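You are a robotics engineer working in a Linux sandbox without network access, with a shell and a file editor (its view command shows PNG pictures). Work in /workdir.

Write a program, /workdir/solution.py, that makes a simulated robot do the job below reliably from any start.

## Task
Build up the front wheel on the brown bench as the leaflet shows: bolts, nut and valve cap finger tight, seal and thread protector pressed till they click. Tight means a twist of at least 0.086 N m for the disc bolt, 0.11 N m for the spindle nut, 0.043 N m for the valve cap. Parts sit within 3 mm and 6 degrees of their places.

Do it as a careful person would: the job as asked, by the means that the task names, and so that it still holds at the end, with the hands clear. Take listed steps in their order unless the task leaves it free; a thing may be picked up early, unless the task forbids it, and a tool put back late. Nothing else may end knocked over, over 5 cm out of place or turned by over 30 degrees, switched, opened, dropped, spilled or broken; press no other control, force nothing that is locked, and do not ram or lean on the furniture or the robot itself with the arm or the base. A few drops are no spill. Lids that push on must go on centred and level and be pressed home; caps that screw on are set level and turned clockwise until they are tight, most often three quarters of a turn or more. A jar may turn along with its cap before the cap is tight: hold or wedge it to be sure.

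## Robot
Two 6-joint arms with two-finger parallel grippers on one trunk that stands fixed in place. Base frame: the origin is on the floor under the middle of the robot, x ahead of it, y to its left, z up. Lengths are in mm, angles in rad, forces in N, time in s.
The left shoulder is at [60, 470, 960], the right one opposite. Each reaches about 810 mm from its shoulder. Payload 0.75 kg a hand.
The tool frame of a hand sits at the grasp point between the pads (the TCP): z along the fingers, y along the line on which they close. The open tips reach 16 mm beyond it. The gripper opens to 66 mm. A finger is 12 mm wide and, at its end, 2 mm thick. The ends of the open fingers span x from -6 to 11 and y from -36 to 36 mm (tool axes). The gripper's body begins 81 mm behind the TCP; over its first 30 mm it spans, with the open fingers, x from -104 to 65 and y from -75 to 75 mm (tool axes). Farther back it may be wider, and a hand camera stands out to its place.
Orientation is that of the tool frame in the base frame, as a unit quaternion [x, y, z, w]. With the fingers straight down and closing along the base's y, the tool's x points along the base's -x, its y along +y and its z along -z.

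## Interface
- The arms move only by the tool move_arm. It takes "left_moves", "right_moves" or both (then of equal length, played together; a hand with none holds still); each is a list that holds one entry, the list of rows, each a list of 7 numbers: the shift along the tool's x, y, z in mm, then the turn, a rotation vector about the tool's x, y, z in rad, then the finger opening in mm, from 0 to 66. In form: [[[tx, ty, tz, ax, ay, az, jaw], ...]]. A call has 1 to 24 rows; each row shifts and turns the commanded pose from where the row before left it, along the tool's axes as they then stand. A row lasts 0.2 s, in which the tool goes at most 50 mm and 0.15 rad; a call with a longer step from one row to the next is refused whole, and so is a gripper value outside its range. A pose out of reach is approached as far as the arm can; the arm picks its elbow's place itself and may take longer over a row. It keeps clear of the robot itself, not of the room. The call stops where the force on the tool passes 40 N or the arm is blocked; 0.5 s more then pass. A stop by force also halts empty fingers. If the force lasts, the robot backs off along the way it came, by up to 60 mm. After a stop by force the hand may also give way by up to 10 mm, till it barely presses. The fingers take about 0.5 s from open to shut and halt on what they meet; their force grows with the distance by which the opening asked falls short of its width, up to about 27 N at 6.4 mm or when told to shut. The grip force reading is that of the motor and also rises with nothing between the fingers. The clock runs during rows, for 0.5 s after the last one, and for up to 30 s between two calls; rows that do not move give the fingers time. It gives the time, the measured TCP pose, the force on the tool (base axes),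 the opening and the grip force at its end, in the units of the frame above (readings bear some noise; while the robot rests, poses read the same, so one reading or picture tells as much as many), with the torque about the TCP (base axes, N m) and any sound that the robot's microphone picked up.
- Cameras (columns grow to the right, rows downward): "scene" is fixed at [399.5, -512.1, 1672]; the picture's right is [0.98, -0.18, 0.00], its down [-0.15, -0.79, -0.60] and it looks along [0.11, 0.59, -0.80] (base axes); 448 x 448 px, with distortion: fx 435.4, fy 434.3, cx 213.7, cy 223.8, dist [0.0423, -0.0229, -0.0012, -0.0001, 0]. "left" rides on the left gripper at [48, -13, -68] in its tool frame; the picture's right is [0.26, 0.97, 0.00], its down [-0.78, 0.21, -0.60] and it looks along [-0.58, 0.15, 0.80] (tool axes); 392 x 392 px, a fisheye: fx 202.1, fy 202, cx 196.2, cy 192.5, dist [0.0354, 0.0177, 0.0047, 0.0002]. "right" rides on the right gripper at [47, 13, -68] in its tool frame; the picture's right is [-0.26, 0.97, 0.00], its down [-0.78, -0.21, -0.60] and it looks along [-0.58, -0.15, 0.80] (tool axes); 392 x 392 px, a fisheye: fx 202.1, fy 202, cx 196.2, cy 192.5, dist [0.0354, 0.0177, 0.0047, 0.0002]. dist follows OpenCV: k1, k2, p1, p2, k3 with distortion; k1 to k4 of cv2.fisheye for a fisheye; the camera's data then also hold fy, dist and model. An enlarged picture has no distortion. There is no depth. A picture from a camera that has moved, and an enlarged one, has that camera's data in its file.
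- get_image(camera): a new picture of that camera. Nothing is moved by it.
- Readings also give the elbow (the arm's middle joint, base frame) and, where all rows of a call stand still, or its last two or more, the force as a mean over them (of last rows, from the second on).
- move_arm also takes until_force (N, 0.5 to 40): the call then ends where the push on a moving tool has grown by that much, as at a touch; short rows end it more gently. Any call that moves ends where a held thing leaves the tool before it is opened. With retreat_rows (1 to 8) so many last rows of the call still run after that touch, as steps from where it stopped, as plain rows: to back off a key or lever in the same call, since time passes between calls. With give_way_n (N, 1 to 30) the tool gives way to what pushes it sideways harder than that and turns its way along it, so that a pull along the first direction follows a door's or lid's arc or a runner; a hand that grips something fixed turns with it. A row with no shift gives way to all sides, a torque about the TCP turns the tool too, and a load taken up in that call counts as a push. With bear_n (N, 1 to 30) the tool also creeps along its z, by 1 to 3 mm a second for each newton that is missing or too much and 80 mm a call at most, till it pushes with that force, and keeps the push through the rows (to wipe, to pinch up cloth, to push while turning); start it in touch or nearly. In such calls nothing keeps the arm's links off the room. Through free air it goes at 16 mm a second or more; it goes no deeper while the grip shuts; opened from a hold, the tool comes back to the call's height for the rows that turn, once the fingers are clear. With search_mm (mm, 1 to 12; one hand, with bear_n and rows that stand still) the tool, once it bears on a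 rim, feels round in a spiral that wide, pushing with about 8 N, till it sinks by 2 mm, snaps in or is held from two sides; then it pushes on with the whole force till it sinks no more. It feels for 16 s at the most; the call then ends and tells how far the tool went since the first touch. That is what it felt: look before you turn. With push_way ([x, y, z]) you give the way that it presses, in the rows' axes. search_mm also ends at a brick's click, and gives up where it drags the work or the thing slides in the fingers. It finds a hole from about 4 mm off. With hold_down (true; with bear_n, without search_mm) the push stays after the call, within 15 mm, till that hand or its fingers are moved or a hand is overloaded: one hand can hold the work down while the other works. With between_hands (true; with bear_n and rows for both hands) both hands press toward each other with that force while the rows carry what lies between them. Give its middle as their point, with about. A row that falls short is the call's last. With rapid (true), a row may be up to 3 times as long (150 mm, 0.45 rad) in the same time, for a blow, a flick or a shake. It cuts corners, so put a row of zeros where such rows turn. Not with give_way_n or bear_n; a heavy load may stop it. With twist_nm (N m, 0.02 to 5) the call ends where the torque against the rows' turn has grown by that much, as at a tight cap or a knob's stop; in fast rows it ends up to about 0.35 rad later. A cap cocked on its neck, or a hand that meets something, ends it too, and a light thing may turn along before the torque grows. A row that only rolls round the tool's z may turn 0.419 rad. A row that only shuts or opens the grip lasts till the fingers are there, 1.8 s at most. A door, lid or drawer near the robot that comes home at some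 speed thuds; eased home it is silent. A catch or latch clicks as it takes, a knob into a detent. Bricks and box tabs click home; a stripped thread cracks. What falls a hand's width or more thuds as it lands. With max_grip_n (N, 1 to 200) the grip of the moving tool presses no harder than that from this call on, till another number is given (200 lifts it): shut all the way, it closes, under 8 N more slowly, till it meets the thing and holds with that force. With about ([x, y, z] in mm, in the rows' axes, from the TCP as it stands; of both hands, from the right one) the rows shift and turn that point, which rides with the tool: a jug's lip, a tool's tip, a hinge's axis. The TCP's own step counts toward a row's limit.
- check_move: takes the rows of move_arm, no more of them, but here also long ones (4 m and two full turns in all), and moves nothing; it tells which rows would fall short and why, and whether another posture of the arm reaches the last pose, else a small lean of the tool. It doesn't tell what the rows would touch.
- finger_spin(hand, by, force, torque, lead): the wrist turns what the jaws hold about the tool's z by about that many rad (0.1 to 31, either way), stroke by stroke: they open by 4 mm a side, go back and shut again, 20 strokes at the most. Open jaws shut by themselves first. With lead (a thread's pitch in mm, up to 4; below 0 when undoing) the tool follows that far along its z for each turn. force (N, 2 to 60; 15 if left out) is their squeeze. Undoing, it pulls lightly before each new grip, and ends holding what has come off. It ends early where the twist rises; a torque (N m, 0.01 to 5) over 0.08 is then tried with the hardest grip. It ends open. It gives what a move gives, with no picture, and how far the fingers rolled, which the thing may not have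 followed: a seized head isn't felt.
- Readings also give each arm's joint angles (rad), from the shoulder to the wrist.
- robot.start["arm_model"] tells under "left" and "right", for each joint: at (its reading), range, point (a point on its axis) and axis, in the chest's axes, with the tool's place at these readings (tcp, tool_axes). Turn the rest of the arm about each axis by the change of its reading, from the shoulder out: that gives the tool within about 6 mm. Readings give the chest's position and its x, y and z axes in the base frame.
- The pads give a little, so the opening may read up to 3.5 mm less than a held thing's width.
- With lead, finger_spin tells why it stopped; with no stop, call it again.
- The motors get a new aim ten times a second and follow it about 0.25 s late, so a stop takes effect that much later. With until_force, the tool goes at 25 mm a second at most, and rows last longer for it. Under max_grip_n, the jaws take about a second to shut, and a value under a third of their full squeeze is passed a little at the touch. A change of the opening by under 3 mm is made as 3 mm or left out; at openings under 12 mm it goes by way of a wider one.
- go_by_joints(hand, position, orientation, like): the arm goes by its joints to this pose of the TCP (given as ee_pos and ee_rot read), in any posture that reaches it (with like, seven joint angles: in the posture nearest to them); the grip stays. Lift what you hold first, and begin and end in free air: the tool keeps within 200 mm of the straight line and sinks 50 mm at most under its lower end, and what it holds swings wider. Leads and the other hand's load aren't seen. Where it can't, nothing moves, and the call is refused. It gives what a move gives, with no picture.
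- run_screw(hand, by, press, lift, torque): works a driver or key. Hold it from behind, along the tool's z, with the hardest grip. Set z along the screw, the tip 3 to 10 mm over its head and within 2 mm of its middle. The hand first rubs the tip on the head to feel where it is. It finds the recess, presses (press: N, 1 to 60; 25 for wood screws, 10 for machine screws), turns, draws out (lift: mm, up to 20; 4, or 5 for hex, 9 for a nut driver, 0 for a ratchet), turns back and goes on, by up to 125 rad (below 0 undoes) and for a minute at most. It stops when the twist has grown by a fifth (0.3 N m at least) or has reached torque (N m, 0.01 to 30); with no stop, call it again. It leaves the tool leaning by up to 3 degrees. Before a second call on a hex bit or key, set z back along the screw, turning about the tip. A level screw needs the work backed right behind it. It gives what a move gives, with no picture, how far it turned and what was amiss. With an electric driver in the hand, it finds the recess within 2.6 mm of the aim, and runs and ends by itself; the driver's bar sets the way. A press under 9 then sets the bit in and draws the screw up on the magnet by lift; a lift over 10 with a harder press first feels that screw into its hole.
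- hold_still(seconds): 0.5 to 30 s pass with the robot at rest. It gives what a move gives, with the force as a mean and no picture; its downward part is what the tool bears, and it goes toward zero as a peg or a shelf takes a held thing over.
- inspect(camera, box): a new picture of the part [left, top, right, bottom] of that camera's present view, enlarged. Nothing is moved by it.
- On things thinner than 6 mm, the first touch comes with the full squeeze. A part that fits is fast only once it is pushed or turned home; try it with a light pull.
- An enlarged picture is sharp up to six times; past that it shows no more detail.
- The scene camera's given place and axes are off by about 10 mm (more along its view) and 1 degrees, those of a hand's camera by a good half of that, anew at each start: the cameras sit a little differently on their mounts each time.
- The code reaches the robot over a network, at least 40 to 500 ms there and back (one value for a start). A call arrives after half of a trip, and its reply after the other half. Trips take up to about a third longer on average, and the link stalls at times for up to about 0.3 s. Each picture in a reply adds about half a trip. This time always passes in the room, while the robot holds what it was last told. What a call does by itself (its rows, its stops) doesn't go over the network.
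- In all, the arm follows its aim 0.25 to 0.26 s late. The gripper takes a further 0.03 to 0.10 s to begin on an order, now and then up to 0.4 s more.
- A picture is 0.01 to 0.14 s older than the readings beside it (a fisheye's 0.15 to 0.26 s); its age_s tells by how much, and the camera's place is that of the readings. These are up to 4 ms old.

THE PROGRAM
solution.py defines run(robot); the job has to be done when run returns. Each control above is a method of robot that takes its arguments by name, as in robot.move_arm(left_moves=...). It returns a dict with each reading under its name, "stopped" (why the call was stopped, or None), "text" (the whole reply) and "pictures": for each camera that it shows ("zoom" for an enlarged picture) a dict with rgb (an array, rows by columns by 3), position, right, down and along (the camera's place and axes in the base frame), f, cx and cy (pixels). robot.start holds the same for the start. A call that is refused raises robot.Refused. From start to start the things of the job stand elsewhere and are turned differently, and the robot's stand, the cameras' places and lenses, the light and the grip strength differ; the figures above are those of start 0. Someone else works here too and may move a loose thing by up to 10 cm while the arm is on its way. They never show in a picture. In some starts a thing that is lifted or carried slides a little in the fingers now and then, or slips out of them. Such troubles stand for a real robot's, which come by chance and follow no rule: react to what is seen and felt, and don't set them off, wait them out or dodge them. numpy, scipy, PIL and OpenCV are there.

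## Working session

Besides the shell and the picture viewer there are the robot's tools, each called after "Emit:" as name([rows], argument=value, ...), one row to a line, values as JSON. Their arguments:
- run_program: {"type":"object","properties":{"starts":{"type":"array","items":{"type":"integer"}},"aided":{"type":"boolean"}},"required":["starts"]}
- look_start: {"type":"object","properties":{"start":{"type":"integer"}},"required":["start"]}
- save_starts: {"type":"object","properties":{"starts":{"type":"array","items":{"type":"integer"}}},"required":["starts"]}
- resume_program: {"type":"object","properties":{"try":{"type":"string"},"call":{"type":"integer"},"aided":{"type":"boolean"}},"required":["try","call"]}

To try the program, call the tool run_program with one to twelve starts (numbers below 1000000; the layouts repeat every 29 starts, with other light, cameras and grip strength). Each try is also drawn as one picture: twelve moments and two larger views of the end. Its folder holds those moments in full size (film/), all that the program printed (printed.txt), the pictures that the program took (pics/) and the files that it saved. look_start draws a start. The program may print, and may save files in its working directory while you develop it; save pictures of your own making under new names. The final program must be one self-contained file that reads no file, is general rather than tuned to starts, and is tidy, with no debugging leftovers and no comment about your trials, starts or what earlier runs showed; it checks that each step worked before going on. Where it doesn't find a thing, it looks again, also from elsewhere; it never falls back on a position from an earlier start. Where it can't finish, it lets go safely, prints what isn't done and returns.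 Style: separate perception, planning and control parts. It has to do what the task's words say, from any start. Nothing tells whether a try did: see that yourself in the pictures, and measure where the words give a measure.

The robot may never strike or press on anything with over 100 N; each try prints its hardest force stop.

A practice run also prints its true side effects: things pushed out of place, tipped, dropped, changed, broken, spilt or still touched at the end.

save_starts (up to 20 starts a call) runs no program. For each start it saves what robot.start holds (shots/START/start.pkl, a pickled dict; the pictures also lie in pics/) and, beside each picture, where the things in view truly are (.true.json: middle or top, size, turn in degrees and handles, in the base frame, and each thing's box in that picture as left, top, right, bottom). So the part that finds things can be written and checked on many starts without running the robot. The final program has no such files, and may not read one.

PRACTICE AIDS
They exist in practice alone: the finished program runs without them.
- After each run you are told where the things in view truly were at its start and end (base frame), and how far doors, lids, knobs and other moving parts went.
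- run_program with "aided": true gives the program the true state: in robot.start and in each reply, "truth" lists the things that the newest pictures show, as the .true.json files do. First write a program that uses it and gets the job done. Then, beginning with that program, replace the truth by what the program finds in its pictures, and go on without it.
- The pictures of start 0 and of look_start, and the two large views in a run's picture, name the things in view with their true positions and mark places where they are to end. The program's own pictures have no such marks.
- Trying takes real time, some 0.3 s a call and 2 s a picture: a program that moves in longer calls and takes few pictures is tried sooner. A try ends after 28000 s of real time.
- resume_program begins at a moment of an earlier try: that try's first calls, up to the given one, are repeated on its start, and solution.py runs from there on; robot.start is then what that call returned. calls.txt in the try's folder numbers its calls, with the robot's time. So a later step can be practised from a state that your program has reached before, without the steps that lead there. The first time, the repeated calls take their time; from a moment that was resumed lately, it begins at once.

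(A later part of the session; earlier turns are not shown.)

```bash
cd /workdir; cat src/j_steps.py
```

```text
# =====================================================================================
# Control: the steps of the leaflet
# =====================================================================================

class Fitter:
    """Sets parts on the wheel with the left hand and presses them home."""

    def __init__(self, shop):
        self.shop, self.room, self.hand = shop, shop.room, shop.left
        self.arm, self.eye, self.planner = shop.left.arm, shop.left.eye, shop.left.planner
        self.heights = {}       # of each threaded part, after each turn's worth of strokes

    def on_spindle(self, z):
        return self.room.hub + (z - FLANGE) * UP

    def spindle_strokes(self, kind, angle):
        toes = FLANGE, SPINDLE_TOP + kind.toe + 15
        return self.planner.strokes(self.room.hub, toes, kind.width + 9, angle)

    def bring(self, kind, angle=0.0):
        """Fetches a part for the spindle; gives the turn that the hand can make there."""
        self.shop.watch_wheel()
        return self.fetch(kind, self.spindle_strokes(kind, angle))

    def fetch(self, kind, strokes):
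        if not strokes:
            raise Trouble(f"the place of the {kind.name} is out of reach")
        self.shop.fetch(kind, [stroke.lean for stroke in strokes[:4]
                               if stroke.merit > strokes[0].merit - 0.1])
        say("fetched", kind.name, self.hand.lean / DEG)
        return min(strokes, key=lambda stroke: abs(stroke.lean - self.hand.lean))

    def feel_face(self, tool):
        """How much higher than in this pose the held part meets the face beside its hole."""
        arm, beside = self.arm, shifted(tool, -9 * level(yaw_of(tool)))
        arm.move(shifted(beside, 4 * UP))
        arm.approach(shifted(beside, -4 * UP))
        error = (arm.at(self.hand.foot) - apply(tool, self.hand.foot))[2]
        arm.follow([shifted(beside, 3 * UP), shifted(beside, 7 * UP), shifted(tool, 7 * UP)])
        say("face", error)
        return np.clip(error, -3, 3)

    def enter(self, mouth, yaw, depth):
        """Feels round for the pin, or the hole, that has its mouth there, and starts the part."""
        arm, hand = self.arm, self.hand

        def sunk():
            return mouth[2] + error - arm.at(hand.foot)[2]

        for count in range(16):
            if count % 4 == 0:
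                hand.see_hold()
                error = self.feel_face(hand.tool_for(mouth, yaw)) if hand.part.kind is BOLT else 0
                tool = hand.tool_for(mouth + error * UP, yaw)
                arm.settle(shifted(tool, 4 * UP), hand.foot, side=0.7, height=1.2)
            offset = -0.75 * np.sqrt(count) * level(yaw + 2.4 * (count - 1))
            arm.approach(shifted(tool, offset - 3 * UP))
            say("try", offset, arm.at(hand.foot) - mouth, sunk())
            if sunk() > 1.2:
                arm.shift((3 - depth) * UP, step=2)
                if sunk() < depth / 2:
                    arm.follow([shifted(arm.goal, by) for by in (*1.5 * level(SIXTHS), 0 * UP)])
                hand.see_hold()
                say("in", arm.at(hand.foot) - mouth, sunk())
                if sunk() > depth / 2 and length((arm.at(hand.foot) - mouth)[:2]) < 5.5:
                    return
            arm.move(shifted(tool, offset + 5 * UP), step=4)
        raise Trouble(f"the {hand.part.kind.name} doesn't go in its place")

    def start(self, name, stroke, mouth, depth=8.0):
        """Sets the held part on the wheel. If it slips out there, it may drop into its place."""
        hand, part = self.hand, self.hand.part
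        hover = max(14, SPINDLE_TOP - 6 - mouth[2] - part.kind.toe)
        self.arm.travel(hand.tool_for(mouth + hover * UP, stroke.entry))
        hand.check_grip()
        try:
            self.enter(mouth, stroke.entry, depth)
        except Lost:
            self.shop.mount(name, part, stroke, mouth)
            hand.let_go(SPINDLE_TOP + 10)
            self.see_height(part, mouth[2] - SEATS[part.kind])
            raise Trouble(f"the {part.kind.name} slipped from the fingers") from None
        self.shop.mount(name, part, stroke, mouth - depth * UP)

    def lower(self, z):
        """Slides the held part down till its underside is at this height."""
        part = self.hand.part
        part.pose[2, 3] = z
        self.arm.move(self.hand.tool_for(part.place, yaw_of(self.arm.goal)), step=4)

    def twist(self, point, yaw, lean, force, offset=0.0):
        """Turns the hand to this heading while its point, kept on the spindle's axis, bears down."""
        arm, start = self.arm, yaw_of(self.arm.goal)
        place = self.on_spindle(arm.at(point)[2]) + offset
        tool = hand_pose(place, start, lean, point)
        return arm.follow([tool] * 3 + poses_round(tool, place, wrap(yaw - start)),
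                          push=-force * UP, point=point)

    def tamp(self, stroke, opening, top, done):
        """Bears down with a fingertip on each side of the spindle, harder and harder."""
        arm, force, offset = self.arm, 12, np.zeros(3)
        arm.grip(opening)
        for _ in range(12):
            arm.settle(hand_pose(self.on_spindle(top + 6), stroke.middle, stroke.lean), side=1,
                       height=2)
            arm.shift(-7 * UP, step=3)
            for yaw in (stroke.first, stroke.last, stroke.middle):
                stopped = self.twist(TOE, yaw, stroke.lean, force, offset)
                miss = arm.at(TOE) - self.on_spindle(top)
                offset[:2] = np.clip(offset[:2] - 0.5 * miss[:2], -4, 4)
                say("tamp", force, miss, top + miss[2], arm.force)
                if stopped or done(top + miss[2]) or length(miss[:2]) > 3.5:
                    break
            arm.relax()
            force, top = min(force + 3 * (miss[2] > -1.5), 28), top + miss[2]
            if done(top) and (self.clicked() or miss[2] > -0.7):
                break
        arm.rise(max(top, SPINDLE_TOP) + 10)

    def see_height(self, part, above):
        """Looks, from other sides if need be, for a part that is at most so far over its seat."""
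        seat = SEATS[part.kind]
        self.arm.jaw = self.arm.OPEN
        for _, tool in self.planner.views(part.place * [1, 1, 0] + 885 * UP, 160)[:12:3]:
            self.arm.travel(tool)
            if self.eye.check_height(part, seat - 2, seat + above):
                return part.place[2] - seat
        raise Lost(part, "to be seen in its place")

    def check_seat(self, part, limit=2.5):
        if self.see_height(part, 6) > limit:
            raise Trouble(f"the {part.kind.name} stands proud of its seat")

    def slip_on(self, kind):
        """Carries a loose part down the spindle, as far as the fingers can follow it."""
        if kind not in self.shop.mounted:
            self.start(kind, self.bring(kind), self.on_spindle(SPINDLE_TOP))
            self.lower(max(SEATS[kind] + 1, SPIGOT + 4 - kind.toe))
            self.hand.let_go(SPINDLE_TOP)
        with suppress(Lost if kind is TUBE else ()):    # deep in the hub it may be out of sight
            self.check_seat(self.shop.mounted[kind][0])

    def start_bearing(self):
        """Works the tight bearing down the spindle by twisting it to and fro."""
        arm, hand, stroke, force = self.arm, self.hand, self.bring(BEARING, 50 * DEG), 8
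        self.start(BEARING, stroke, self.on_spindle(SPINDLE_TOP))
        self.lower(884)
        for count in range(24):
            before = arm.at(TOE)[2]
            self.twist(hand.foot, (stroke.first, stroke.last)[count % 2], stroke.lean, force)
            say("twist", force, arm.at(hand.foot) - self.on_spindle(0), arm.force, arm.width)
            force += 1.5 * (before - arm.at(TOE)[2] < 1.5)
            if arm.at(TOE)[2] < SPIGOT + 1 or force > 19 or not hand.holds():
                break
        arm.relax()
        hand.let_go(SPINDLE_TOP)

    def fit_bearing(self):
        if BEARING not in self.shop.mounted:
            self.start_bearing()
        part, stroke = self.shop.mounted[BEARING]
        self.see_height(part, 40)
        self.tamp(stroke, 16, part.top[2], lambda top: top < BEARING_TOP + 1.2)
        self.check_seat(part)

    def fit_seal(self):
        arm, hand = self.arm, self.hand
        if SEAL not in self.shop.mounted:
            stroke = self.bring(SEAL, 20 * DEG)
            arm.sounds.clear()
            self.start(SEAL, stroke, self.on_spindle(SPINDLE_TOP))
            arm.settle(hand.tool_for(self.on_spindle(SPIGOT + 5), stroke.entry), hand.foot)
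            self.lower(SPIGOT - 1)
            hand.let_go(SPINDLE_TOP)
        self.click_home(*self.shop.mounted[SEAL], opening=26)

    def fit_protector(self):
        arm, hand = self.arm, self.hand
        if PROTECTOR not in self.shop.mounted:
            stroke = self.bring(PROTECTOR, 20 * DEG)
            arm.sounds.clear()
            self.start(PROTECTOR, stroke, self.on_spindle(SPINDLE_TOP), 5)
            for force in takewhile(lambda _: not self.clicked() and hand.holds(), (6, 10, 14, 18)):
                self.twist(hand.foot, stroke.entry, stroke.lean, force)
                say("push", force, arm.at(hand.foot) - self.on_spindle(0), arm.force, arm.width)
            arm.relax()
            hand.let_go(SPINDLE_TOP + 12)
        self.click_home(*self.shop.mounted[PROTECTOR], opening=3)

    def clicked(self):
        return any(word in sound for sound in self.arm.sounds for word in ("snap", "click"))

    def click_home(self, part, stroke, opening):
        if not self.clicked():
            with suppress(Lost):    # while it's loose it may lie askew
                self.see_height(part, 14)
            self.tamp(stroke, opening, part.top[2], lambda _: self.clicked())
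        if not self.clicked():
            raise Trouble(f"the {part.kind.name} doesn't click home")
        self.check_seat(part, 5.5)

    def turn(self, part, stroke):
        """Makes one clockwise stroke and swings back; tells whether the fingers had the part."""
        arm, kind, thread = self.arm, part.kind, THREADS[part.kind]
        swing = stroke.tools(part.place, part.place[2] + thread.toe)
        if not arm.is_at(swing[0], PAD, 1.6, 1.2):
            arm.settle(swing[0], PAD, side=1.6, height=1.2)
        opening, spread = arm.jaw, stroke.spread(stroke.first)
        width = arm.grip(thread.pinch + spread) - spread
        if not max(kind.width - 4.5, thread.pinch + 1) < width < kind.width + 5.5:
            say("missed", arm.width, arm.at(PAD) - apply(swing[0], PAD))
            arm.grip(opening)
            return False
        say("grip", arm.width, arm.at(PAD) - apply(swing[0], PAD))
        arm.jaw = thread.pinch
        arm.follow(swing[1:], **({} if stroke.brace is None else {"twist_nm": 2}))
        say("  end", arm.width, arm.at(PAD) - apply(swing[-1], PAD), yaw_of(arm.tool) / DEG, arm.force)
        if min(length(arm.at(PAD) - apply(tool, PAD)) for tool in swing) > 12:
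            raise Trouble(f"the {kind.name} has levered the hand aside")
        back = [tool for tool in swing[::-1] if wrap(yaw_of(tool) - yaw_of(arm.goal)) > 0.02]
        arm.follow(back or swing[:1], opening=opening)
        return True

    def gauge(self, part, stroke):
        """The height of a threaded part, seen the same way every time, or None."""
        seen, z, thread = Part(part.kind, part.pose), part.place[2], THREADS[part.kind]
        toe = thread.catch + thread.toe + 2 + 60 * max(0, stroke.lean - 20 * DEG)
        self.arm.move(stroke.tools(part.place, toe)[0])
        return seen.place[2] if self.eye.check_height(seen, z - 4, z + 5) else None

    def screw(self, part, stroke):
        """Turns a part down to its seat, and on till the fingers have long been slipping on it."""
        arm, kind, seat, thread = self.arm, part.kind, SEATS[part.kind], THREADS[part.kind]
        feed = thread.pitch * (stroke.first - stroke.last) / (2 * np.pi)
        heights, misses = self.heights.setdefault(part, []), 0
        say("stroke", stroke.lean / DEG, stroke.first / DEG, stroke.last / DEG, stroke.brace)
        arm.jaw = 1.15 * kind.width + 8 + stroke.spread(stroke.first)
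        arm.travel(stroke.tools(part.place, SPINDLE_TOP + 5)[0])
        for _ in takewhile(lambda _: misses < 4, range(16)):
            height = self.gauge(part, stroke)
            if height is None:
                misses += 2
            else:
                heights.append(height)
                error = np.clip(heights[0] - thread.catch, -2, 2)
                part.pose[2, 3] = np.clip(height - error / 2, seat, thread.catch)
                if is_tight(heights, thread.pitch) and height - error < seat + 1.6:
                    return arm.rise(SPINDLE_TOP + 10)
            strokes = np.ceil(thread.pitch / feed - 0.1)
            while strokes and misses < 4:
                if self.turn(part, stroke):
                    strokes, misses = strokes - 1, max(0, misses - 0.2)
                    part.pose[2, 3] = max(seat, part.place[2] - feed)
                else:
                    misses += 1
        if not heights:
            raise Lost(part, "to be seen in its place")
        raise Trouble(f"the {kind.name} doesn't come tight")

    def start_thread(self, name, stroke, mouth, depth):
        self.heights[self.hand.part] = []
        self.start(name, stroke, mouth, depth)
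        self.lower(THREADS[self.hand.part.kind].catch - 1)
        self.hand.let_go(SPINDLE_TOP - 5)

    def fit_bolt(self, number):
        if number not in self.shop.mounted:
            self.shop.watch_wheel()
            mouth = apply(self.room.wheel, BOLT_HOLES[number] + DISC_THICKNESS * UP)
            self.start_thread(number, self.fetch(BOLT, self.planner.bolt_strokes(mouth)), mouth, 10)
        self.screw(*self.shop.mounted[number])

    def fit_nut(self):
        """It is turned with leaning fingers, as upright ones would catch on its corners."""
        if NUT not in self.shop.mounted:
            self.start_thread(NUT, self.bring(NUT), self.on_spindle(SPINDLE_TOP), 6)
        self.screw(self.shop.mounted[NUT][0], max(self.spindle_strokes(NUT, 120 * DEG),
                                                  key=lambda s: (s.lean > 32 * DEG, s.merit)))

    def find_valve(self):
        self.shop.watch_wheel()
        stem = Part(STEM, pose(at=apply(self.room.wheel, VALVE) - STEM.height * UP))
        for _, tool in self.planner.views(stem.top, 150)[:12:3]:
            self.arm.travel(tool)
            if self.eye.check_part(stem, 6):
                say("valve", stem.top - apply(self.room.wheel, VALVE))
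                return stem.top
        raise Trouble("the valve isn't to be seen")

    def fit_cap(self):
        if CAP not in self.shop.mounted:
            mouth = self.find_valve()
            stroke = self.fetch(CAP, self.planner.strokes(mouth, (870, 900), 22, 150 * DEG))
            self.start_thread(CAP, stroke, mouth, 5)
        self.screw(*self.shop.mounted[CAP])


def is_tight(heights, pitch):
    """Whether a part, measured after each turn's worth of strokes, has stopped sinking."""
    near_end = np.flatnonzero(np.array(heights) < np.mean(heights[-2:]) + 0.5 * pitch)[0]
    rate = (heights[0] - heights[near_end]) / near_end if near_end else pitch / 2
    return (len(heights) - 1 - near_end) * min(rate, pitch) > 1.7


class DiscStep:
    """Carries the brake disc to the hub and works it into its seat."""
    WEIGHT = 6.0

    def __init__(self, shop):
        self.shop, self.room = shop, shop.room
        self.arm, self.eye, self.planner = shop.left.arm, shop.left.eye, shop.left.planner
        self.tried = []         # the places where it has been gripped
        self.place = None       # about where it is once it has been sought on its rest

    def fit(self):
        if self.place is None:
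            self.shop.watch_wheel()
            self.bring(self.shop.disc)
        elif self.see_on_hub() is None:
            self.bring(self.shop.seek_disc(self.place))
        seat = inverse(self.room.wheel) @ self.seat()
        self.shop.hub_shape = disc_shape().moved(seat) + solid(13, 0, 50)

    def see_on_hub(self):
        self.arm.jaw = self.arm.OPEN
        for _, tool in self.planner.views(self.room.hub, 190)[:9:3]:
            self.arm.travel(tool)
            disc = self.eye.find_disc_on_hub(self.room.wheel)
            if disc is not None:
                return disc
        return None

    def check_grip(self):
        self.place = self.arm.at()
        if self.arm.width < 18:
            raise Trouble("the brake disc isn't in the fingers")

    def bring(self, disc):
        arm, self.place = self.arm, disc[:3, 3]
        plan = plan_disc(self.planner, disc, rest_points(self.shop.disc), self.tried)
        if plan is None:
            raise Trouble("no way to carry the brake disc")
        grip, release = plan
        say("plan", plan_disc.note)
        self.tried.append(apply(disc, grip[:3, 3]))
        disc = self.take(disc, grip)
        if arm.shift(disc_lift(self.room, disc), step=5):
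            self.check_grip()
            self.let_go(disc @ grip)
            raise Trouble("something holds the brake disc down")
        try:
            self.set_down(grip, release)
        except Trouble:
            self.set_down(grip, disc @ grip)
            raise

    def take(self, disc, grip):
        """Grips the disc by its inner ring; gives its pose as seen from close by."""
        arm = self.arm
        arm.jaw = 33
        arm.travel(nudged(disc @ grip, [0, 0, -45, 0, 0, 0]))
        disc = self.eye.check_disc([disc @ pose(rot_z(a * DEG)) for a in (0, -3, 3, -6, 6)], 15)
        if disc is None:
            raise Trouble("the brake disc isn't where it was")
        arm.settle(nudged(disc @ grip, [0, 0, -24, 0, 0, 0]), DISC_PAD, side=1.5, height=2)
        arm.settle(disc @ grip, DISC_PAD, side=1, height=1)
        arm.grip(0)
        self.check_grip()
        arm.load = apply(inverse(arm.tool) @ disc, post_points((0, 0), 110, -15, 0, 2))
        arm.weight = self.WEIGHT
        self.room.posts.pop("disc", None)
        return disc

    def carry(self, grip, tool):
        """Under this load friction alone may pass for a force; after a stop it goes more slowly."""
        arm = self.arm
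        arm.lag = 0.5 * arm.lag
        for step in (14, 9, 6, 4, 3):
            self.check_grip()
            if not arm.follow(disc_route(self.room.hub, grip, arm.goal, tool, step)):
                return self.check_grip()
        raise Trouble("something is in the way of the brake disc")

    def set_down(self, grip, tool):
        arm = self.arm
        self.carry(grip, shifted(tool, 55 * UP))
        say("over", arm.width, arm.at(DISC_PAD) - apply(arm.goal, DISC_PAD), self.eye.look(arm.at(), 100) and "")
        arm.settle(shifted(tool, 48 * UP), DISC_PAD, side=2.2, height=3)
        arm.settle(shifted(tool, 6 * UP), DISC_PAD, side=2, height=2)
        self.let_go(tool)

    def let_go(self, tool):
        arm = self.arm
        arm.move(tool, step=2)
        arm.weight /= 2
        arm.move(tool)
        say("down", arm.width, arm.at(DISC_PAD) - apply(tool, DISC_PAD))
        arm.load, arm.weight = (), 0.0
        arm.grip(31)
        arm.move(nudged(tool, [0, 0, -25, 0, 0, 0]), step=5)
        arm.rise(SPINDLE_TOP + 10)

    def seat(self):
        """Pulls the disc by a spoke onto the spigot and its holes over the hub's; gives its pose."""
        arm, grip = self.arm, spoke_grip(self.planner)
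        for attempt in range(10):
            seat, disc = self.room.wheel @ pose(at=DISC_THICKNESS * UP), self.see_on_hub()
            if disc is None:
                raise Trouble("the brake disc isn't on the hub")
            miss = twist_between(seat, disc)
            say("disc", miss / [1, 1, 1, DEG, DEG, DEG])
            centred = length(miss[:3]) < 2.2 and tilt_of(disc) < 0.8 * DEG
            if centred and length(miss[:2]) + 40 * abs(miss[5]) < 0.8 + 0.1 * attempt:
                return disc
            arm.jaw = 24
            arm.travel(shifted(disc @ grip, 40 * UP))
            arm.settle(shifted(disc @ grip, 17 * UP), side=1.2, height=2)
            arm.settle(disc @ grip, side=1, height=2)
            if arm.grip(0) > 8:
                goal = seat @ inverse(disc) @ arm.tool
                goal = shifted(goal, (arm.tool - goal)[2, 3] * UP)
                arm.load, arm.weight = [inverse(grip)[:3, 3]], self.WEIGHT / 2
                if centred:
                    arm.drag(goal, TOE, 4, near=0.3)
                else:
                    arm.drag(goal, arm.load[0], 14, near=0.3)
                arm.load, arm.weight = (), 0.0
                arm.relax()
            arm.grip(24)
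            arm.rise(DISC_TOP + 12)
        raise Trouble("the brake disc doesn't sit in its seat")
```

```bash
cd /workdir; cat src/g_arm.py; sed -n '/^def disc_marks/,$p' src/f_plan.py | head -5; grep -n "^def \|^class " src/f_plan.py
```

```text
# =====================================================================================
# Control: one soft arm
# =====================================================================================

class Trouble(Exception):
    """A step didn't work."""


class Lost(Trouble):
    """A part isn't where it was thought to be."""

    def __init__(self, part, where):
        super().__init__(f"the {part.kind.name} isn't {where}")
        self.part = part


class Missing(Trouble):
    """A thing isn't to be seen anywhere, so there is no use in trying again."""


class Arm:
    """Moves one hand to true poses, allowing for its joints' friction, sag and give."""
    PLAY = np.array([2.6, 6.5, 5, 2.5, 3, 3]) * 1e-3        # rad by which friction holds joints back
    DRAG = np.array([1, 1, 0, 5]) * 1e-3                    # more of it, to the N m of the arm's weight
    STICK = np.array([0.6, 1, 1, 0.7, 1, 0.7])              # how much of that outlasts a row
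    SAG = np.array([2.35, 1.9, 8, 3]) * 1e-3                # rad to the N m of the arm's weight
    GIVE = np.array([14.5, 4.1, 3.2, 19, 11, 90]) * 1e-3    # rad to the N m of a load
    RUN_UP = np.array([-3, 12, -10, -3, -5, -3]) * 1e-3     # the last motion before a precise stop
    OPEN = 66.0

    def __init__(self, robot, side, calibration, planner):
        self.robot, self.side, self.calibration, self.planner = robot, side, calibration, planner
        self.linkage = planner.linkage
        self.jaw, self.load, self.weight, self.sounds = self.OPEN, (), 0.0, []
        self.lag = np.zeros(6)
        self.read(robot.start)
        self.rest()

    def read(self, reply):
        def reading(name):
            return np.array(reply[f"{self.side}_{name}"], float)

        axes = Rotation.from_quat(reading("ee_rot")).as_matrix()
        self.joints = self.linkage.joints(pose(axes, reading("ee_pos")))
        self.posture, self.force = reading("joint angles"), reading("wrist_force")
        self.width, self.still = float(reading("gripper_width")), False
        if reply.get("heard"):
            self.sounds.append(str(reply["heard"]))
        return reply

    @property
    def tool(self):
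        return self.calibration.true_tool(self.side, self.joints)

    def at(self, point=TOE):
        return apply(self.tool, point)

    def send(self, aims, **options):
        """Plays commanded poses as rows; tells why that was stopped, or None."""
        rows, before = [], self.aim
        for aim in aims:
            hop = twist_between(before, aim)
            count = int(max(length(hop[:3]) / 45, length(hop[3:]) / 0.145)) + 1
            for step in poses_between(before, aim, count):
                rows.append((step, [float(v) for v in (*twist_between(before, step), self.jaw)]))
                before = step
        for first in range(0, len(rows), 24):
            batch = rows[first:first + 24]
            self.aim = batch[-1][0]
            moves = {f"{self.side}_moves": [[row for _, row in batch]]}
            reply = self.read(self.robot.move_arm(**moves, **options))
            if reply["stopped"] or "out of reach" in reply["text"]:
                self.rest()
                return reply["stopped"] or "out of reach"
        return None

    def command(self, aim):
        """Sets the commanded pose outright, which suits only one that is very near."""
        try:
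            self.aim, before = aim, self.aim
            self.read(self.robot.go_by_joints(
                hand=self.side, position=aim[:3, 3].tolist(), like=self.posture.tolist(),
                orientation=Rotation.from_matrix(aim[:3, :3]).as_quat().tolist()))
        except self.robot.Refused:
            self.aim = before
            return False
        return True

    def rest(self):
        """Takes the present pose as the commanded one, which a stop leaves unknown."""
        self.goal, self.way, self.push = self.tool, np.zeros(6), np.zeros(3)
        self.aim = self.linkage.tool(self.joints)
        self.command(self.aim_for(self.joints))

    def give(self, q, push, point):
        """How far the joints yield when this point of the hand pushes with that force."""
        levers = self.linkage.jacobian(q, apply(self.linkage.tool(q), point))[:3] / 1000
        return self.GIVE * (push @ levers)

    def aim_for(self, q, point=TOE):
        """The command under which the joints come to these readings, the way they now move."""
        torques = self.calibration.weight_torques(self.side, q)
        play = self.PLAY + np.r_[0, self.DRAG * np.abs(torques), 0]
        lag = self.lag * (1 if self.weight else (1 + self.way * np.sign(self.RUN_UP)) / 2)
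        give = self.give(q, self.push, point)
        if self.weight:
            give += self.give(q, self.weight * UP, np.mean(self.load, 0))
        return self.linkage.tool(q + lag + play * self.way + give - np.r_[0, self.SAG * torques, 0])

    def follow(self, tools, push=(0, 0, 0), point=TOE, opening=None, **options):
        """Takes any new opening and goes through the poses, while the push changes by 5 N a row."""
        start, change = self.push, np.array(push, float) - self.push
        rise = max(1, int(np.ceil(length(change) / 5)))
        aims, before = [], self.calibration.joints_for(self.side, self.goal)
        tools = list(tools) + [tools[-1]] * (rise - len(tools))
        path = [self.calibration.joints_for(self.side, tool) for tool in tools]
        if np.any(path < np.minimum(JOINT_LOW, before) - 0.12) or np.any(path > JOINT_HIGH + 0.1):
            raise Trouble(f"the {self.side} arm can't take a pose that the step needs")
        for row, q in enumerate(path):
            self.way, before = np.clip(self.STICK * self.way + (q - before) / 0.004, -1, 1), q
            self.push = start + change * min(1, (row + 1) / rise)
            aims.append(self.aim_for(q, point))
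        if opening is not None:
            self.jaw, aims = opening, [self.aim] + aims
        self.goal = tools[-1]
        return self.send(aims, **options)

    def move(self, tool, step=12.0, **options):
        """Goes straight, by so many mm a row."""
        hop = twist_between(self.goal, tool)
        count = int(max(length(hop[:3]) / step, length(hop[3:]) / 0.08)) + 1
        return self.follow(poses_between(self.goal, tool, count), **options)

    def shift(self, by, **options):
        return self.move(shifted(self.goal, by), **options)

    def rise(self, height):
        """Goes straight up till the toes are truly this high."""
        for _ in range(4):
            if self.at()[2] < height:
                self.move(self.planner.lifted(self.goal, height + 4 - self.at()[2]), step=8)

    def bear_with(self, stopped, count):
        """Near full stretch the joints' friction alone may pass for a force and stop the arm."""
        if count > 3 or self.joints[2] > 1.15 or "force" not in stopped:
            raise Trouble(f"the {self.side} arm was {stopped}")

    def travel(self, tool, step=35.0):
        """Goes there round what is in the way."""
        self.lag = 0.7 * self.lag
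        for count in range(1, 9):
            stopped = self.follow(self.planner.route(self.goal, tool, max(self.jaw, self.width),
                                                     self.load, step))
            if not stopped:
                return
            self.bear_with(stopped, count)

    def approach(self, tool):
        """Comes to a near pose with each joint on the same side of its friction every time."""
        q = self.calibration.joints_for(self.side, tool)
        self.way = -np.sign(self.RUN_UP)
        stopped = self.send([self.aim_for(q - self.RUN_UP)])
        if stopped:
            return stopped
        self.goal, self.way = tool, np.sign(self.RUN_UP)
        return None if self.command(self.aim_for(q)) else self.send([self.aim_for(q)])

    def is_at(self, tool, point, side, height, slack=1.0):
        miss = self.at(point) - apply(tool, point)
        return max(length(miss[:2]) / side, abs(miss[2]) / height,
                   length(twist_between(self.tool, tool)[3:]) / DEG) < slack

    def settle(self, tool, point=TOE, side=0.7, height=1.2):
        """Corrects the command, in free air, till the point is about that near to its place."""
        stops, lag = 0, self.lag
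        for slack in (1, 1, 1.1, 1.25, 1.4, 1.6, 1.8, 2, 2.5, 3):
            far = length(twist_between(self.goal, tool) * [1, 1, 1, 100, 100, 100]) > 3
            stopped = (far or self.weight or self.push.any()) and self.move(tool, step=8)
            if not (stopped or self.weight or side > 1.3 and self.is_at(tool, point, side, height)):
                stopped = self.approach(tool)
            if stopped:
                stops += 1
                self.bear_with(stopped, stops)
            elif self.is_at(tool, point, side, height, slack):
                return
            else:
                self.learn(0.9 if length(self.at(point) - apply(tool, point)) > 1.5 else 0.5)
        say("unsettled", self.at(point) - apply(tool, point))
        self.lag = lag

    def learn(self, gain):
        miss = self.calibration.joints_for(self.side, self.goal) - self.joints
        self.lag = np.clip(self.lag + gain * miss, -0.025, 0.025)

    def drag(self, tool, point, limit, near=0.4):
        """Pulls a held thing level with a growing force till the point is at its place."""
        push = np.zeros(3)
        for _ in range(12):
            stopped = self.move(tool, step=3, push=push, point=point)
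            miss = (apply(tool, point) - self.at(point))[:2]
            if stopped or length(miss) < near:
                break
            levers = self.linkage.jacobian(self.joints, self.at(point))[:2]
            push[:2] += 700 * np.linalg.solve(levers * self.GIVE @ levers.T, miss)
            push *= min(1, limit / length(push))

    def relax(self):
        """Stops pushing on what the hand touches."""
        self.move(self.tool)

    def grip(self, opening):
        self.jaw = np.clip(opening, 0, self.OPEN)
        self.send([self.aim])
        return self.width

    def wait(self, seconds=0.5):
        self.read(self.robot.hold_still(seconds=seconds))
        self.still = True

    def come_to_rest(self):
        if not self.still:
            self.wait(0.6)


def disc_marks(hub, disc, goal):
    """The poses in which the disc's way bends: it goes up, level, low across the wheel and down."""
    start, end = (np.array([*at[:2], np.interp(length((at - hub)[:2]), [150, 400], [960, 925])])
                  for at in (disc[:3, 3], goal[:3, 3]))
    return [disc, pose(disc[:3, :3], start), upright(disc, start), pose(goal[:3, :3], end), goal]
13:def hand_points(opening, lens_y=0):
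28:def finger_gap(tool, opening, points):
36:def post_points(at, radius, low, high, rings=9):
42:def box_gap(points, low, high):
47:def post_gap(points, x, y, radius, top):
52:def rack_posts(bolts):
60:def hand_pose(place, yaw, lean, point=TOE):
66:def grip_pose(axis, toe, yaw, lean, roll=0.0):
73:def kept_above(tool, z):
78:def lying_grip(part, lean):
85:def poses_round(tool, axis, angle, step=0.1):
91:def yaw_of(tool):
95:def lean_of(tool):
99:def hold_of(tool, part):
107:def bite_of(tool, kind, place):
118:def poses_between(a, b, count):
125:class Room:
189:class Grasp:
197:class Stroke:
230:class Planner:
448:def bench_cells(hub):
455:def disc_cells(hub):
462:class Handover:
482:class Relay:
502:def handover_spot(room, handovers):
518:def ring_grip(window, side, lean, roll):
529:def rest_points(disc):
536:def disc_marks(hub, disc, goal):
543:def disc_route(hub, grip, start, goal, step):
553:def disc_takes(planner, disc, rest, tried):
571:def disc_release(side, lean, roll):
582:def plan_disc(planner, disc, rest, tried):
606:def disc_lift(room, disc):
619:def spoke_grip(planner):
```

```bash
cd /workdir; cat src/i_shop.py; cat src/k_main.py; cat dev/sd.sh dev/exp_drop.py; ls runs | tail -14
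```

```text
# =====================================================================================
# Control: getting to know the workplace, and fetching parts in it
# =====================================================================================

STANDS = {BOLT: (COLLAR, 7.5), WASHER: (NUT, 10)}     # what can bear a part, and how high


class Workshop:
    """The two hands, the wheel and the parts."""

    def __init__(self, robot):
        self.room = Room()
        linkages = {side: Linkage(shoulder) for side, shoulder in SHOULDERS.items()}
        self.calibration = Calibration(linkages)
        arms = [Arm(robot, side, self.calibration, Planner(linkage, self.room))
                for side, linkage in linkages.items()]
        self.left, self.right = self.hands = [Hand(arm, Eye(robot, arm)) for arm in arms]
        self.parts, self.lost, self.disc = [], set(), None
        self.mounted = {}       # the parts that are on the wheel, with the stroke that suits each
        self.landmark, self.hub_shape = None, HUB_SHAPE

    def get_bearings(self):
        for hand in (self.right, self.left):
            hand.find_fingers()
        self.find_wheel()
        for hand, count in ((self.left, 11), (self.right, 7)):
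            self.calibrate(hand, count)
            hand.park()

    def find_wheel(self):
        hand = self.left
        for x, y, distance in ((620, 230, 330), (600, 230, 260), (560, 60, 300), (620, 400, 300)):
            middle = np.array([x, y, FLANGE])
            hand.arm.travel(hand.planner.views(middle, distance)[0][1])
            fit = hand.eye.find_hub(middle, 150)
            if fit is not None:
                self.mark_wheel(fit.pose)
                return
        raise Trouble("the wheel's hub isn't to be seen")

    def note_wheel(self):
        wheel = self.calibration.landmarks[self.landmark]
        for part, _ in self.mounted.values():
            part.pose = pose(at=apply(wheel @ inverse(self.room.wheel), part.place))
        self.room.note_wheel(wheel)

    def mark_wheel(self, seen):
        """Makes the hub, seen in a new place, a new landmark."""
        guess = upright(seen, [*seen[:2, 3], FLANGE])
        self.landmark = self.calibration.new_landmark(guess, [30, 30, 0.3, 1e-3, 1e-3, 0.1])
        self.note_wheel()

    def watch_wheel(self):
        """Looks whether the wheel has shifted on the bench, and if so measures it anew."""
        hand, hub = self.use(self.left), self.room.hub
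        hand.arm.jaw = hand.arm.OPEN
        for reach, (_, tool) in zip((8, 25, 60, 110), hand.planner.views(hub, 190)):
            hand.arm.travel(tool)
            fit, picture = hand.eye.check_hub(self.hub_shape, [self.room.wheel], reach), hand.eye.picture
            if fit is not None:
                shift = picture.on_level(fit.pose[:3, 3], hub[2]) - hub
                turn = twist_between(self.room.wheel, fit.pose)[5]
                say("wheel", shift, turn / DEG, fit.support)
                if length(shift) + 50 * abs(turn) > 0.9:
                    self.mark_wheel(fit.pose)
                    self.calibrate(hand, 4)
                return
        raise Trouble("the wheel's hub isn't to be seen")

    def calibrate(self, hand, count):
        """Looks at the hub from many postures, which brings out the errors of the readings."""
        seen, side = 0, hand.arm.side
        for tool in hand.planner.varied_views(self.room.hub, 2 * count):
            hand.arm.travel(tool)
            fit = hand.eye.check_hub(self.hub_shape, [self.room.wheel], 40 if seen < 4 else 14)
            if fit is not None:
                self.calibration.add(side, hand.eye.picture, self.landmark, fit, 0.004)
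                self.note_wheel()
                seen += 1
            if seen == count:
                break
        if seen < 4:
            raise Trouble(f"the {side} camera can't make out the hub")

    def scan(self, cells, choice):
        """Gives a picture of each patch of the bench, by the hand that has the better view."""
        plan = [(cell, *max(((hand, hand.planner.views(cell)) for hand in self.hands),
                            key=lambda option: [merit for merit, _ in option[1]])) for cell in cells]
        for cell, hand, views in sorted(plan, key=lambda item: item[1].arm.side):
            if views:
                self.use(hand).arm.travel(views[choice % len(views)][1])
                yield hand.eye, hand.eye.look(cell + 10 * UP, 90), cell

    def use(self, hand):
        """Gives the hand, with the other one out of its way."""
        (self.right if hand is self.left else self.left).park()
        return hand

    def survey(self):
        """Finds all the parts, looking from other sides as long as one is missing."""
        found = []
        for choice in (0, 2, 5):
            for eye, picture, cell in self.scan(bench_cells(self.room.hub), choice):
                found += eye.find_parts(picture, cell)
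                if self.disc is None:
                    self.disc = eye.find_disc(picture, cell)
            self.parts = likeliest_parts(found, [] if self.disc is None else [self.disc])
            if self.disc is not None and len(self.parts) == sum(s.count for s in KIT.values()):
                break
        if self.disc is None:
            raise Missing("the brake disc isn't to be seen")
        self.note_parts()

    def note_parts(self):
        self.room.note_disc(self.disc)
        for part in self.parts:
            self.room.note(part)
            if KIT[part.kind].rest and not part.lying:
                part.stand = part.kind
                self.room.posts[part.kind] = [(*part.place[:2], 22, BENCH + 20)]
        if BOLT in self.room.posts:
            self.room.posts[BOLT] = rack_posts([p.place for p in self.parts if p.stand is BOLT])

    def seek(self, part):
        """Looks for a part near its last place and then all over the bench; tells if it's found."""
        self.room.posts.pop(part, None)
        if part.stand is not None and any(eye.check_part(part, 4, support=0.7)
                                          for eye, _, _ in self.scan([part.place], 0)):
            self.room.note(part)
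            return True
        others = [post for other in self.parts for post in self.room.posts.get(other, ())]
        cells = sorted(bench_cells(self.room.hub), key=lambda cell: length(cell - part.place))
        for some, choice in ((cells[:9], 0), (cells[9:], 0), (cells, 2), (cells, 5)):
            found = [item for eye, picture, cell in self.scan(some, choice)
                     for item in eye.find_parts(picture, cell, others, DROPPED_KIT)]
            for seen in likeliest_parts(found, []):
                if seen.kind is part.kind:
                    part.pose, part.landmark = seen.pose, None
                    part.stand = BOLT if seen.kind is BOLT and not seen.lying else None
                    self.room.forget(part.middle)
                    self.room.note(part)
                    say("found again", part.kind.name, part.middle, part.lying)
                    return True
        return False

    def seek_disc(self, near):
        """Looks for the disc, first round this place; gives its pose."""
        hand = self.use(self.left)
        cells = sorted(disc_cells(self.room.hub), key=lambda cell: length((cell - near)[:2]))
        for choice, cell in product((0, 3, 7), cells):
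            for _, tool in hand.planner.views(cell, 280)[choice:choice + 1]:
                hand.arm.travel(tool)
                disc = hand.eye.find_fallen_disc(cell)
                if disc is not None:
                    self.room.note_disc(disc)
                    return disc
        raise Missing("the brake disc isn't to be seen")

    def clear_hands(self):
        """Lifts the hands and sets down what they hold."""
        for hand in self.hands:
            if hand.part in self.parts and not hand.holds():
                self.lost.add(hand.part)
            if hand.part in self.lost or hand.part not in self.parts:
                hand.part = None
            hand.withdraw()
        for hand in self.hands:
            if hand.part is not None:
                self.set_down(self.use(hand))

    def recover(self, trouble):
        """Clears the hands after a step went wrong, and finds what has gone astray."""
        if isinstance(trouble, Lost):
            self.lost.add(trouble.part)
        self.clear_hands()
        if self.mounted:
            with suppress(Trouble):     # the disc may lie askew on the hub
                self.watch_wheel()
        for part in list(self.lost):
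            found = self.seek(part)
            if part in self.parts and not found:
                raise Missing(f"the {part.kind.name} isn't to be seen")
            if found and part not in self.parts:
                self.parts.append(part)
                self.mounted = {name: item for name, item in self.mounted.items() if item[0] is not part}
            self.lost.remove(part)

    def part(self, kind):
        for part in sorted(self.parts, key=lambda part: part.lying):
            if part.kind is kind:
                return part
        self.parts.append(Part(kind, pose(at=self.room.hub)))
        raise Lost(self.parts[-1], "to be seen")

    def mount(self, name, part, stroke, place):
        """Notes that a part is on the wheel and no longer one of the loose ones."""
        part.pose, part.stand = pose(at=place), None
        self.parts.remove(part)
        self.mounted[name] = part, stroke

    def best_hand(self, part, leans=None):
        """The hand that can take a part best, and the merit of its grip."""
        return max(((hand, hand.grasp_for(part, leans).merit) for hand in self.hands),
                   key=lambda option: option[1])

    def fetch(self, kind, leans):
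        """Brings a part into the left hand, which is to hold it with one of these leans."""
        part = self.part(kind)
        for _ in range(3):
            if part.lying or self.left.grasp_for(part, leans).tool is None:
                (self.ferry_to_stand if kind in STANDS else self.ferry)(part, leans)
        self.use(self.left).take(part, leans)

    def ready_to_raise(self, part):
        """Lays a lying part, if need be, such that it can be stood up; gives the hand for that."""
        lying = LYING[part.kind]
        for _ in range(3):
            for _ in range(1 + lying.reversible):
                hand, merit = self.best_hand(part, lying.leans)
                if merit > 33:
                    return hand
                part.pose = turned(part.pose, rot_z(np.pi * lying.reversible), part.middle)
            hand, merit = self.best_hand(part)
            say("relay", part.kind.name, hand.arm.side, merit)
            if merit < -4:
                break
            self.use(hand).take(part)
            self.set_down(hand)
        raise Trouble(f"no way to stand the {part.kind.name} up")

    def ready_to_ferry(self, part, leans, later):
        """The hand that is to take a standing part, and any leans that suit its new place too."""
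        (hand, merit), taker = self.best_hand(part), (self.left.planner, leans)
        if merit < -2:
            raise Trouble(f"no free way to the {part.kind.name}")
        spot = handover_spot(self.room, [Handover(part.kind, [taker, (hand.planner, LEANS)]), *later])
        fitting = [lean for lean in LEANS if spot is not None and Handover(
            part.kind, [taker, (hand.planner, [lean])]).rate(spot)[0] > 36]
        return hand, fitting if hand.grasp_for(part, fitting).merit > 0 else None

    def ferry(self, part, leans, later=()):
        """Stands a part where the left hand can take it with one of these leans."""
        if part.lying:
            hand, fitting = self.ready_to_raise(part), LYING[part.kind].leans
        else:
            hand, fitting = self.ready_to_ferry(part, leans, later)
        self.use(hand).take(part, fitting)
        self.set_down(hand, leans, later)

    def set_down(self, hand, leans=LEANS, later=()):
        """Sets the held part on a free place; if it can be, on one that suits the left hand."""
        part, takers = hand.part, [(self.left.planner, leans), (hand.planner, LEANS[2:])]
        best, spare = (Handover(part.kind, [(hand.planner, [hand.lean]), taker]) for taker in takers)
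        plans = [[best, *later]] * 3 + [[spare]] * 2
        if part.lying:
            plans = [[Relay(part.kind, hand.hold, hand.planner, [h.planner for h in self.hands])]] * 3
        for plan in plans:
            spot = handover_spot(self.room, plan)
            if spot is not None:
                hand.glance_ahead(spot)
                if self.room.is_free(spot):
                    return (hand.lay if part.lying else hand.put)(spot, plan[0].rate(spot)[1])
        raise Trouble("there is no free place on the bench")

    def ferry_to_stand(self, part, leans):
        """Hands over a part that can't be taken off the bare bench, with another as its stand."""
        kind, height = STANDS[part.kind]
        stand, choice = self.part(kind), LYING[part.kind].leans if part.lying else LEANS
        hand = self.ready_to_raise(part) if part.lying else self.best_hand(part, choice)[0]

        def handover(choice):
            return Handover(part.kind, [(hand.planner, choice), (self.left.planner, leans)], height)

        def fitting(merit):
            return [lean for lean in choice if handover([lean]).rate(stand.place, [stand, part])[0] > merit]

        choice = [lean for lean in choice if hand.grasp_for(part, [lean]).merit > 0]
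        if stand.lying or not (fitting(38) or part.stand is stand):
            self.ferry(stand, LEANS, [handover(choice)])
        if part.stand is not stand:
            self.use(hand).hover(stand, LEANS)
            hand.see(stand, 15)
        self.use(hand).take(part, fitting(38) or fitting(0))
        _, turn = handover([hand.lean]).rate(stand.place, [stand])
        hand.put(stand.place + height * UP, turn, stand)


# =====================================================================================
# The job
# =====================================================================================

def leaflet(shop):
    """The steps in their order, each with what it achieves."""
    fitter = Fitter(shop)
    return [("finding the wheel", shop.get_bearings),
            ("finding the parts", shop.survey),
            (TUBE.name, partial(fitter.slip_on, TUBE)),
            (BEARING.name, fitter.fit_bearing),
            (SEAL.name, fitter.fit_seal),
            ("brake disc", DiscStep(shop).fit),
            *((f"{BOLT.name} {n + 1}", partial(fitter.fit_bolt, n)) for n in range(4)),
            (COLLAR.name, partial(fitter.slip_on, COLLAR)),
            (WASHER.name, partial(fitter.slip_on, WASHER)),
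            (NUT.name, fitter.fit_nut),
            (CAP.name, fitter.fit_cap),
            (PROTECTOR.name, fitter.fit_protector)]


def carry_out(shop, step):
    """Tries a step a few times; gives the trouble that remains, or None."""
    trouble = None
    for _ in range(7):
        try:
            if trouble is not None:
                shop.recover(trouble)
            return step()
        except Trouble as error:
            say("TROUBLE", error, loud=True)
            trouble = error
        if isinstance(trouble, Missing):
            break
    return trouble


def run(robot):
    shop = Workshop(robot)
    steps = leaflet(shop)
    for index, (_, step) in enumerate(steps):
        trouble = carry_out(shop, step)
        if trouble is not None:
            print(f"Not done, as {trouble}: {', '.join(name for name, _ in steps[index:])}")
            break
    try:
        shop.clear_hands()
        for hand in shop.hands:
            hand.park()
    except Trouble as trouble:
        print(f"The hands aren't clear, as {trouble}")
#!/bin/bash
# sd.sh RUN a b
awk -v a=$2 -v b=$3 '{x=substr($1,2)+0; if(x>=a&&x<=b){$1=$1;print}}' /workdir/runs/$1/said.txt | cut -c1-${4:-130}
import sys; sys.path.insert(0,'/workdir/dev')
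from rig import *
DROPS={0:[330,120],10:[230,60],3:[390,170],17:[280,90],2:[360,140],13:[300,70],16:[250,110],4:[420,200],1:[320],8:[270],21:[190],9:[40]}
@guarded
def run(robot):
    shop=Workshop(robot);shop.get_bearings();st=start_no()%29;drops=list(DROPS[st]);n=len(drops)
    shop.parts=true_parts(st);t=[t for n_,t in things(st) if t['name'].endswith('brake disc')][0]
    shop.disc=shop.seek_disc(np.array(t['centre']));shop.note_parts();checkpoint(shop,1)
    step=DiscStep(shop);carry=step.carry;arm=step.arm
    def dropping(grip,tool):
        if not drops or length((tool[:3,3]-shop.room.hub)[:2])>70: return carry(grip,tool)
        r=drops.pop(0);R=disc_route(shop.room.hub,grip,arm.goal,tool,14)
        k=next((i for i,T in enumerate(R) if (T@inverse(grip))[2,3]>922 and length(((T@inverse(grip))[:3,3]-shop.room.hub)[:2])<r),len(R)-3)
        step.check_grip();s=arm.follow(R[:k]);w=arm.width;arm.jaw=36;arm.follow(R[k:k+2]);arm.wait(1);arm.grip(0);say('DROP',r,w,s and s[:30],loud=True);step.check_grip()
    step.carry=dropping
    t=carry_out(shop,step.fit);print('disc',t or 'ok',round(robot.t))
    if t is None and n==1:
        t=carry_out(shop,Fitter(shop).fit_nut);print('nut',t or 'ok')
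062_start54
062_start55
063_start58
063_start59
063_start60
063_start61
063_start62
063_start66
063_start67
063_start68
063_start71
063_start74
063_start75
063_start79
```

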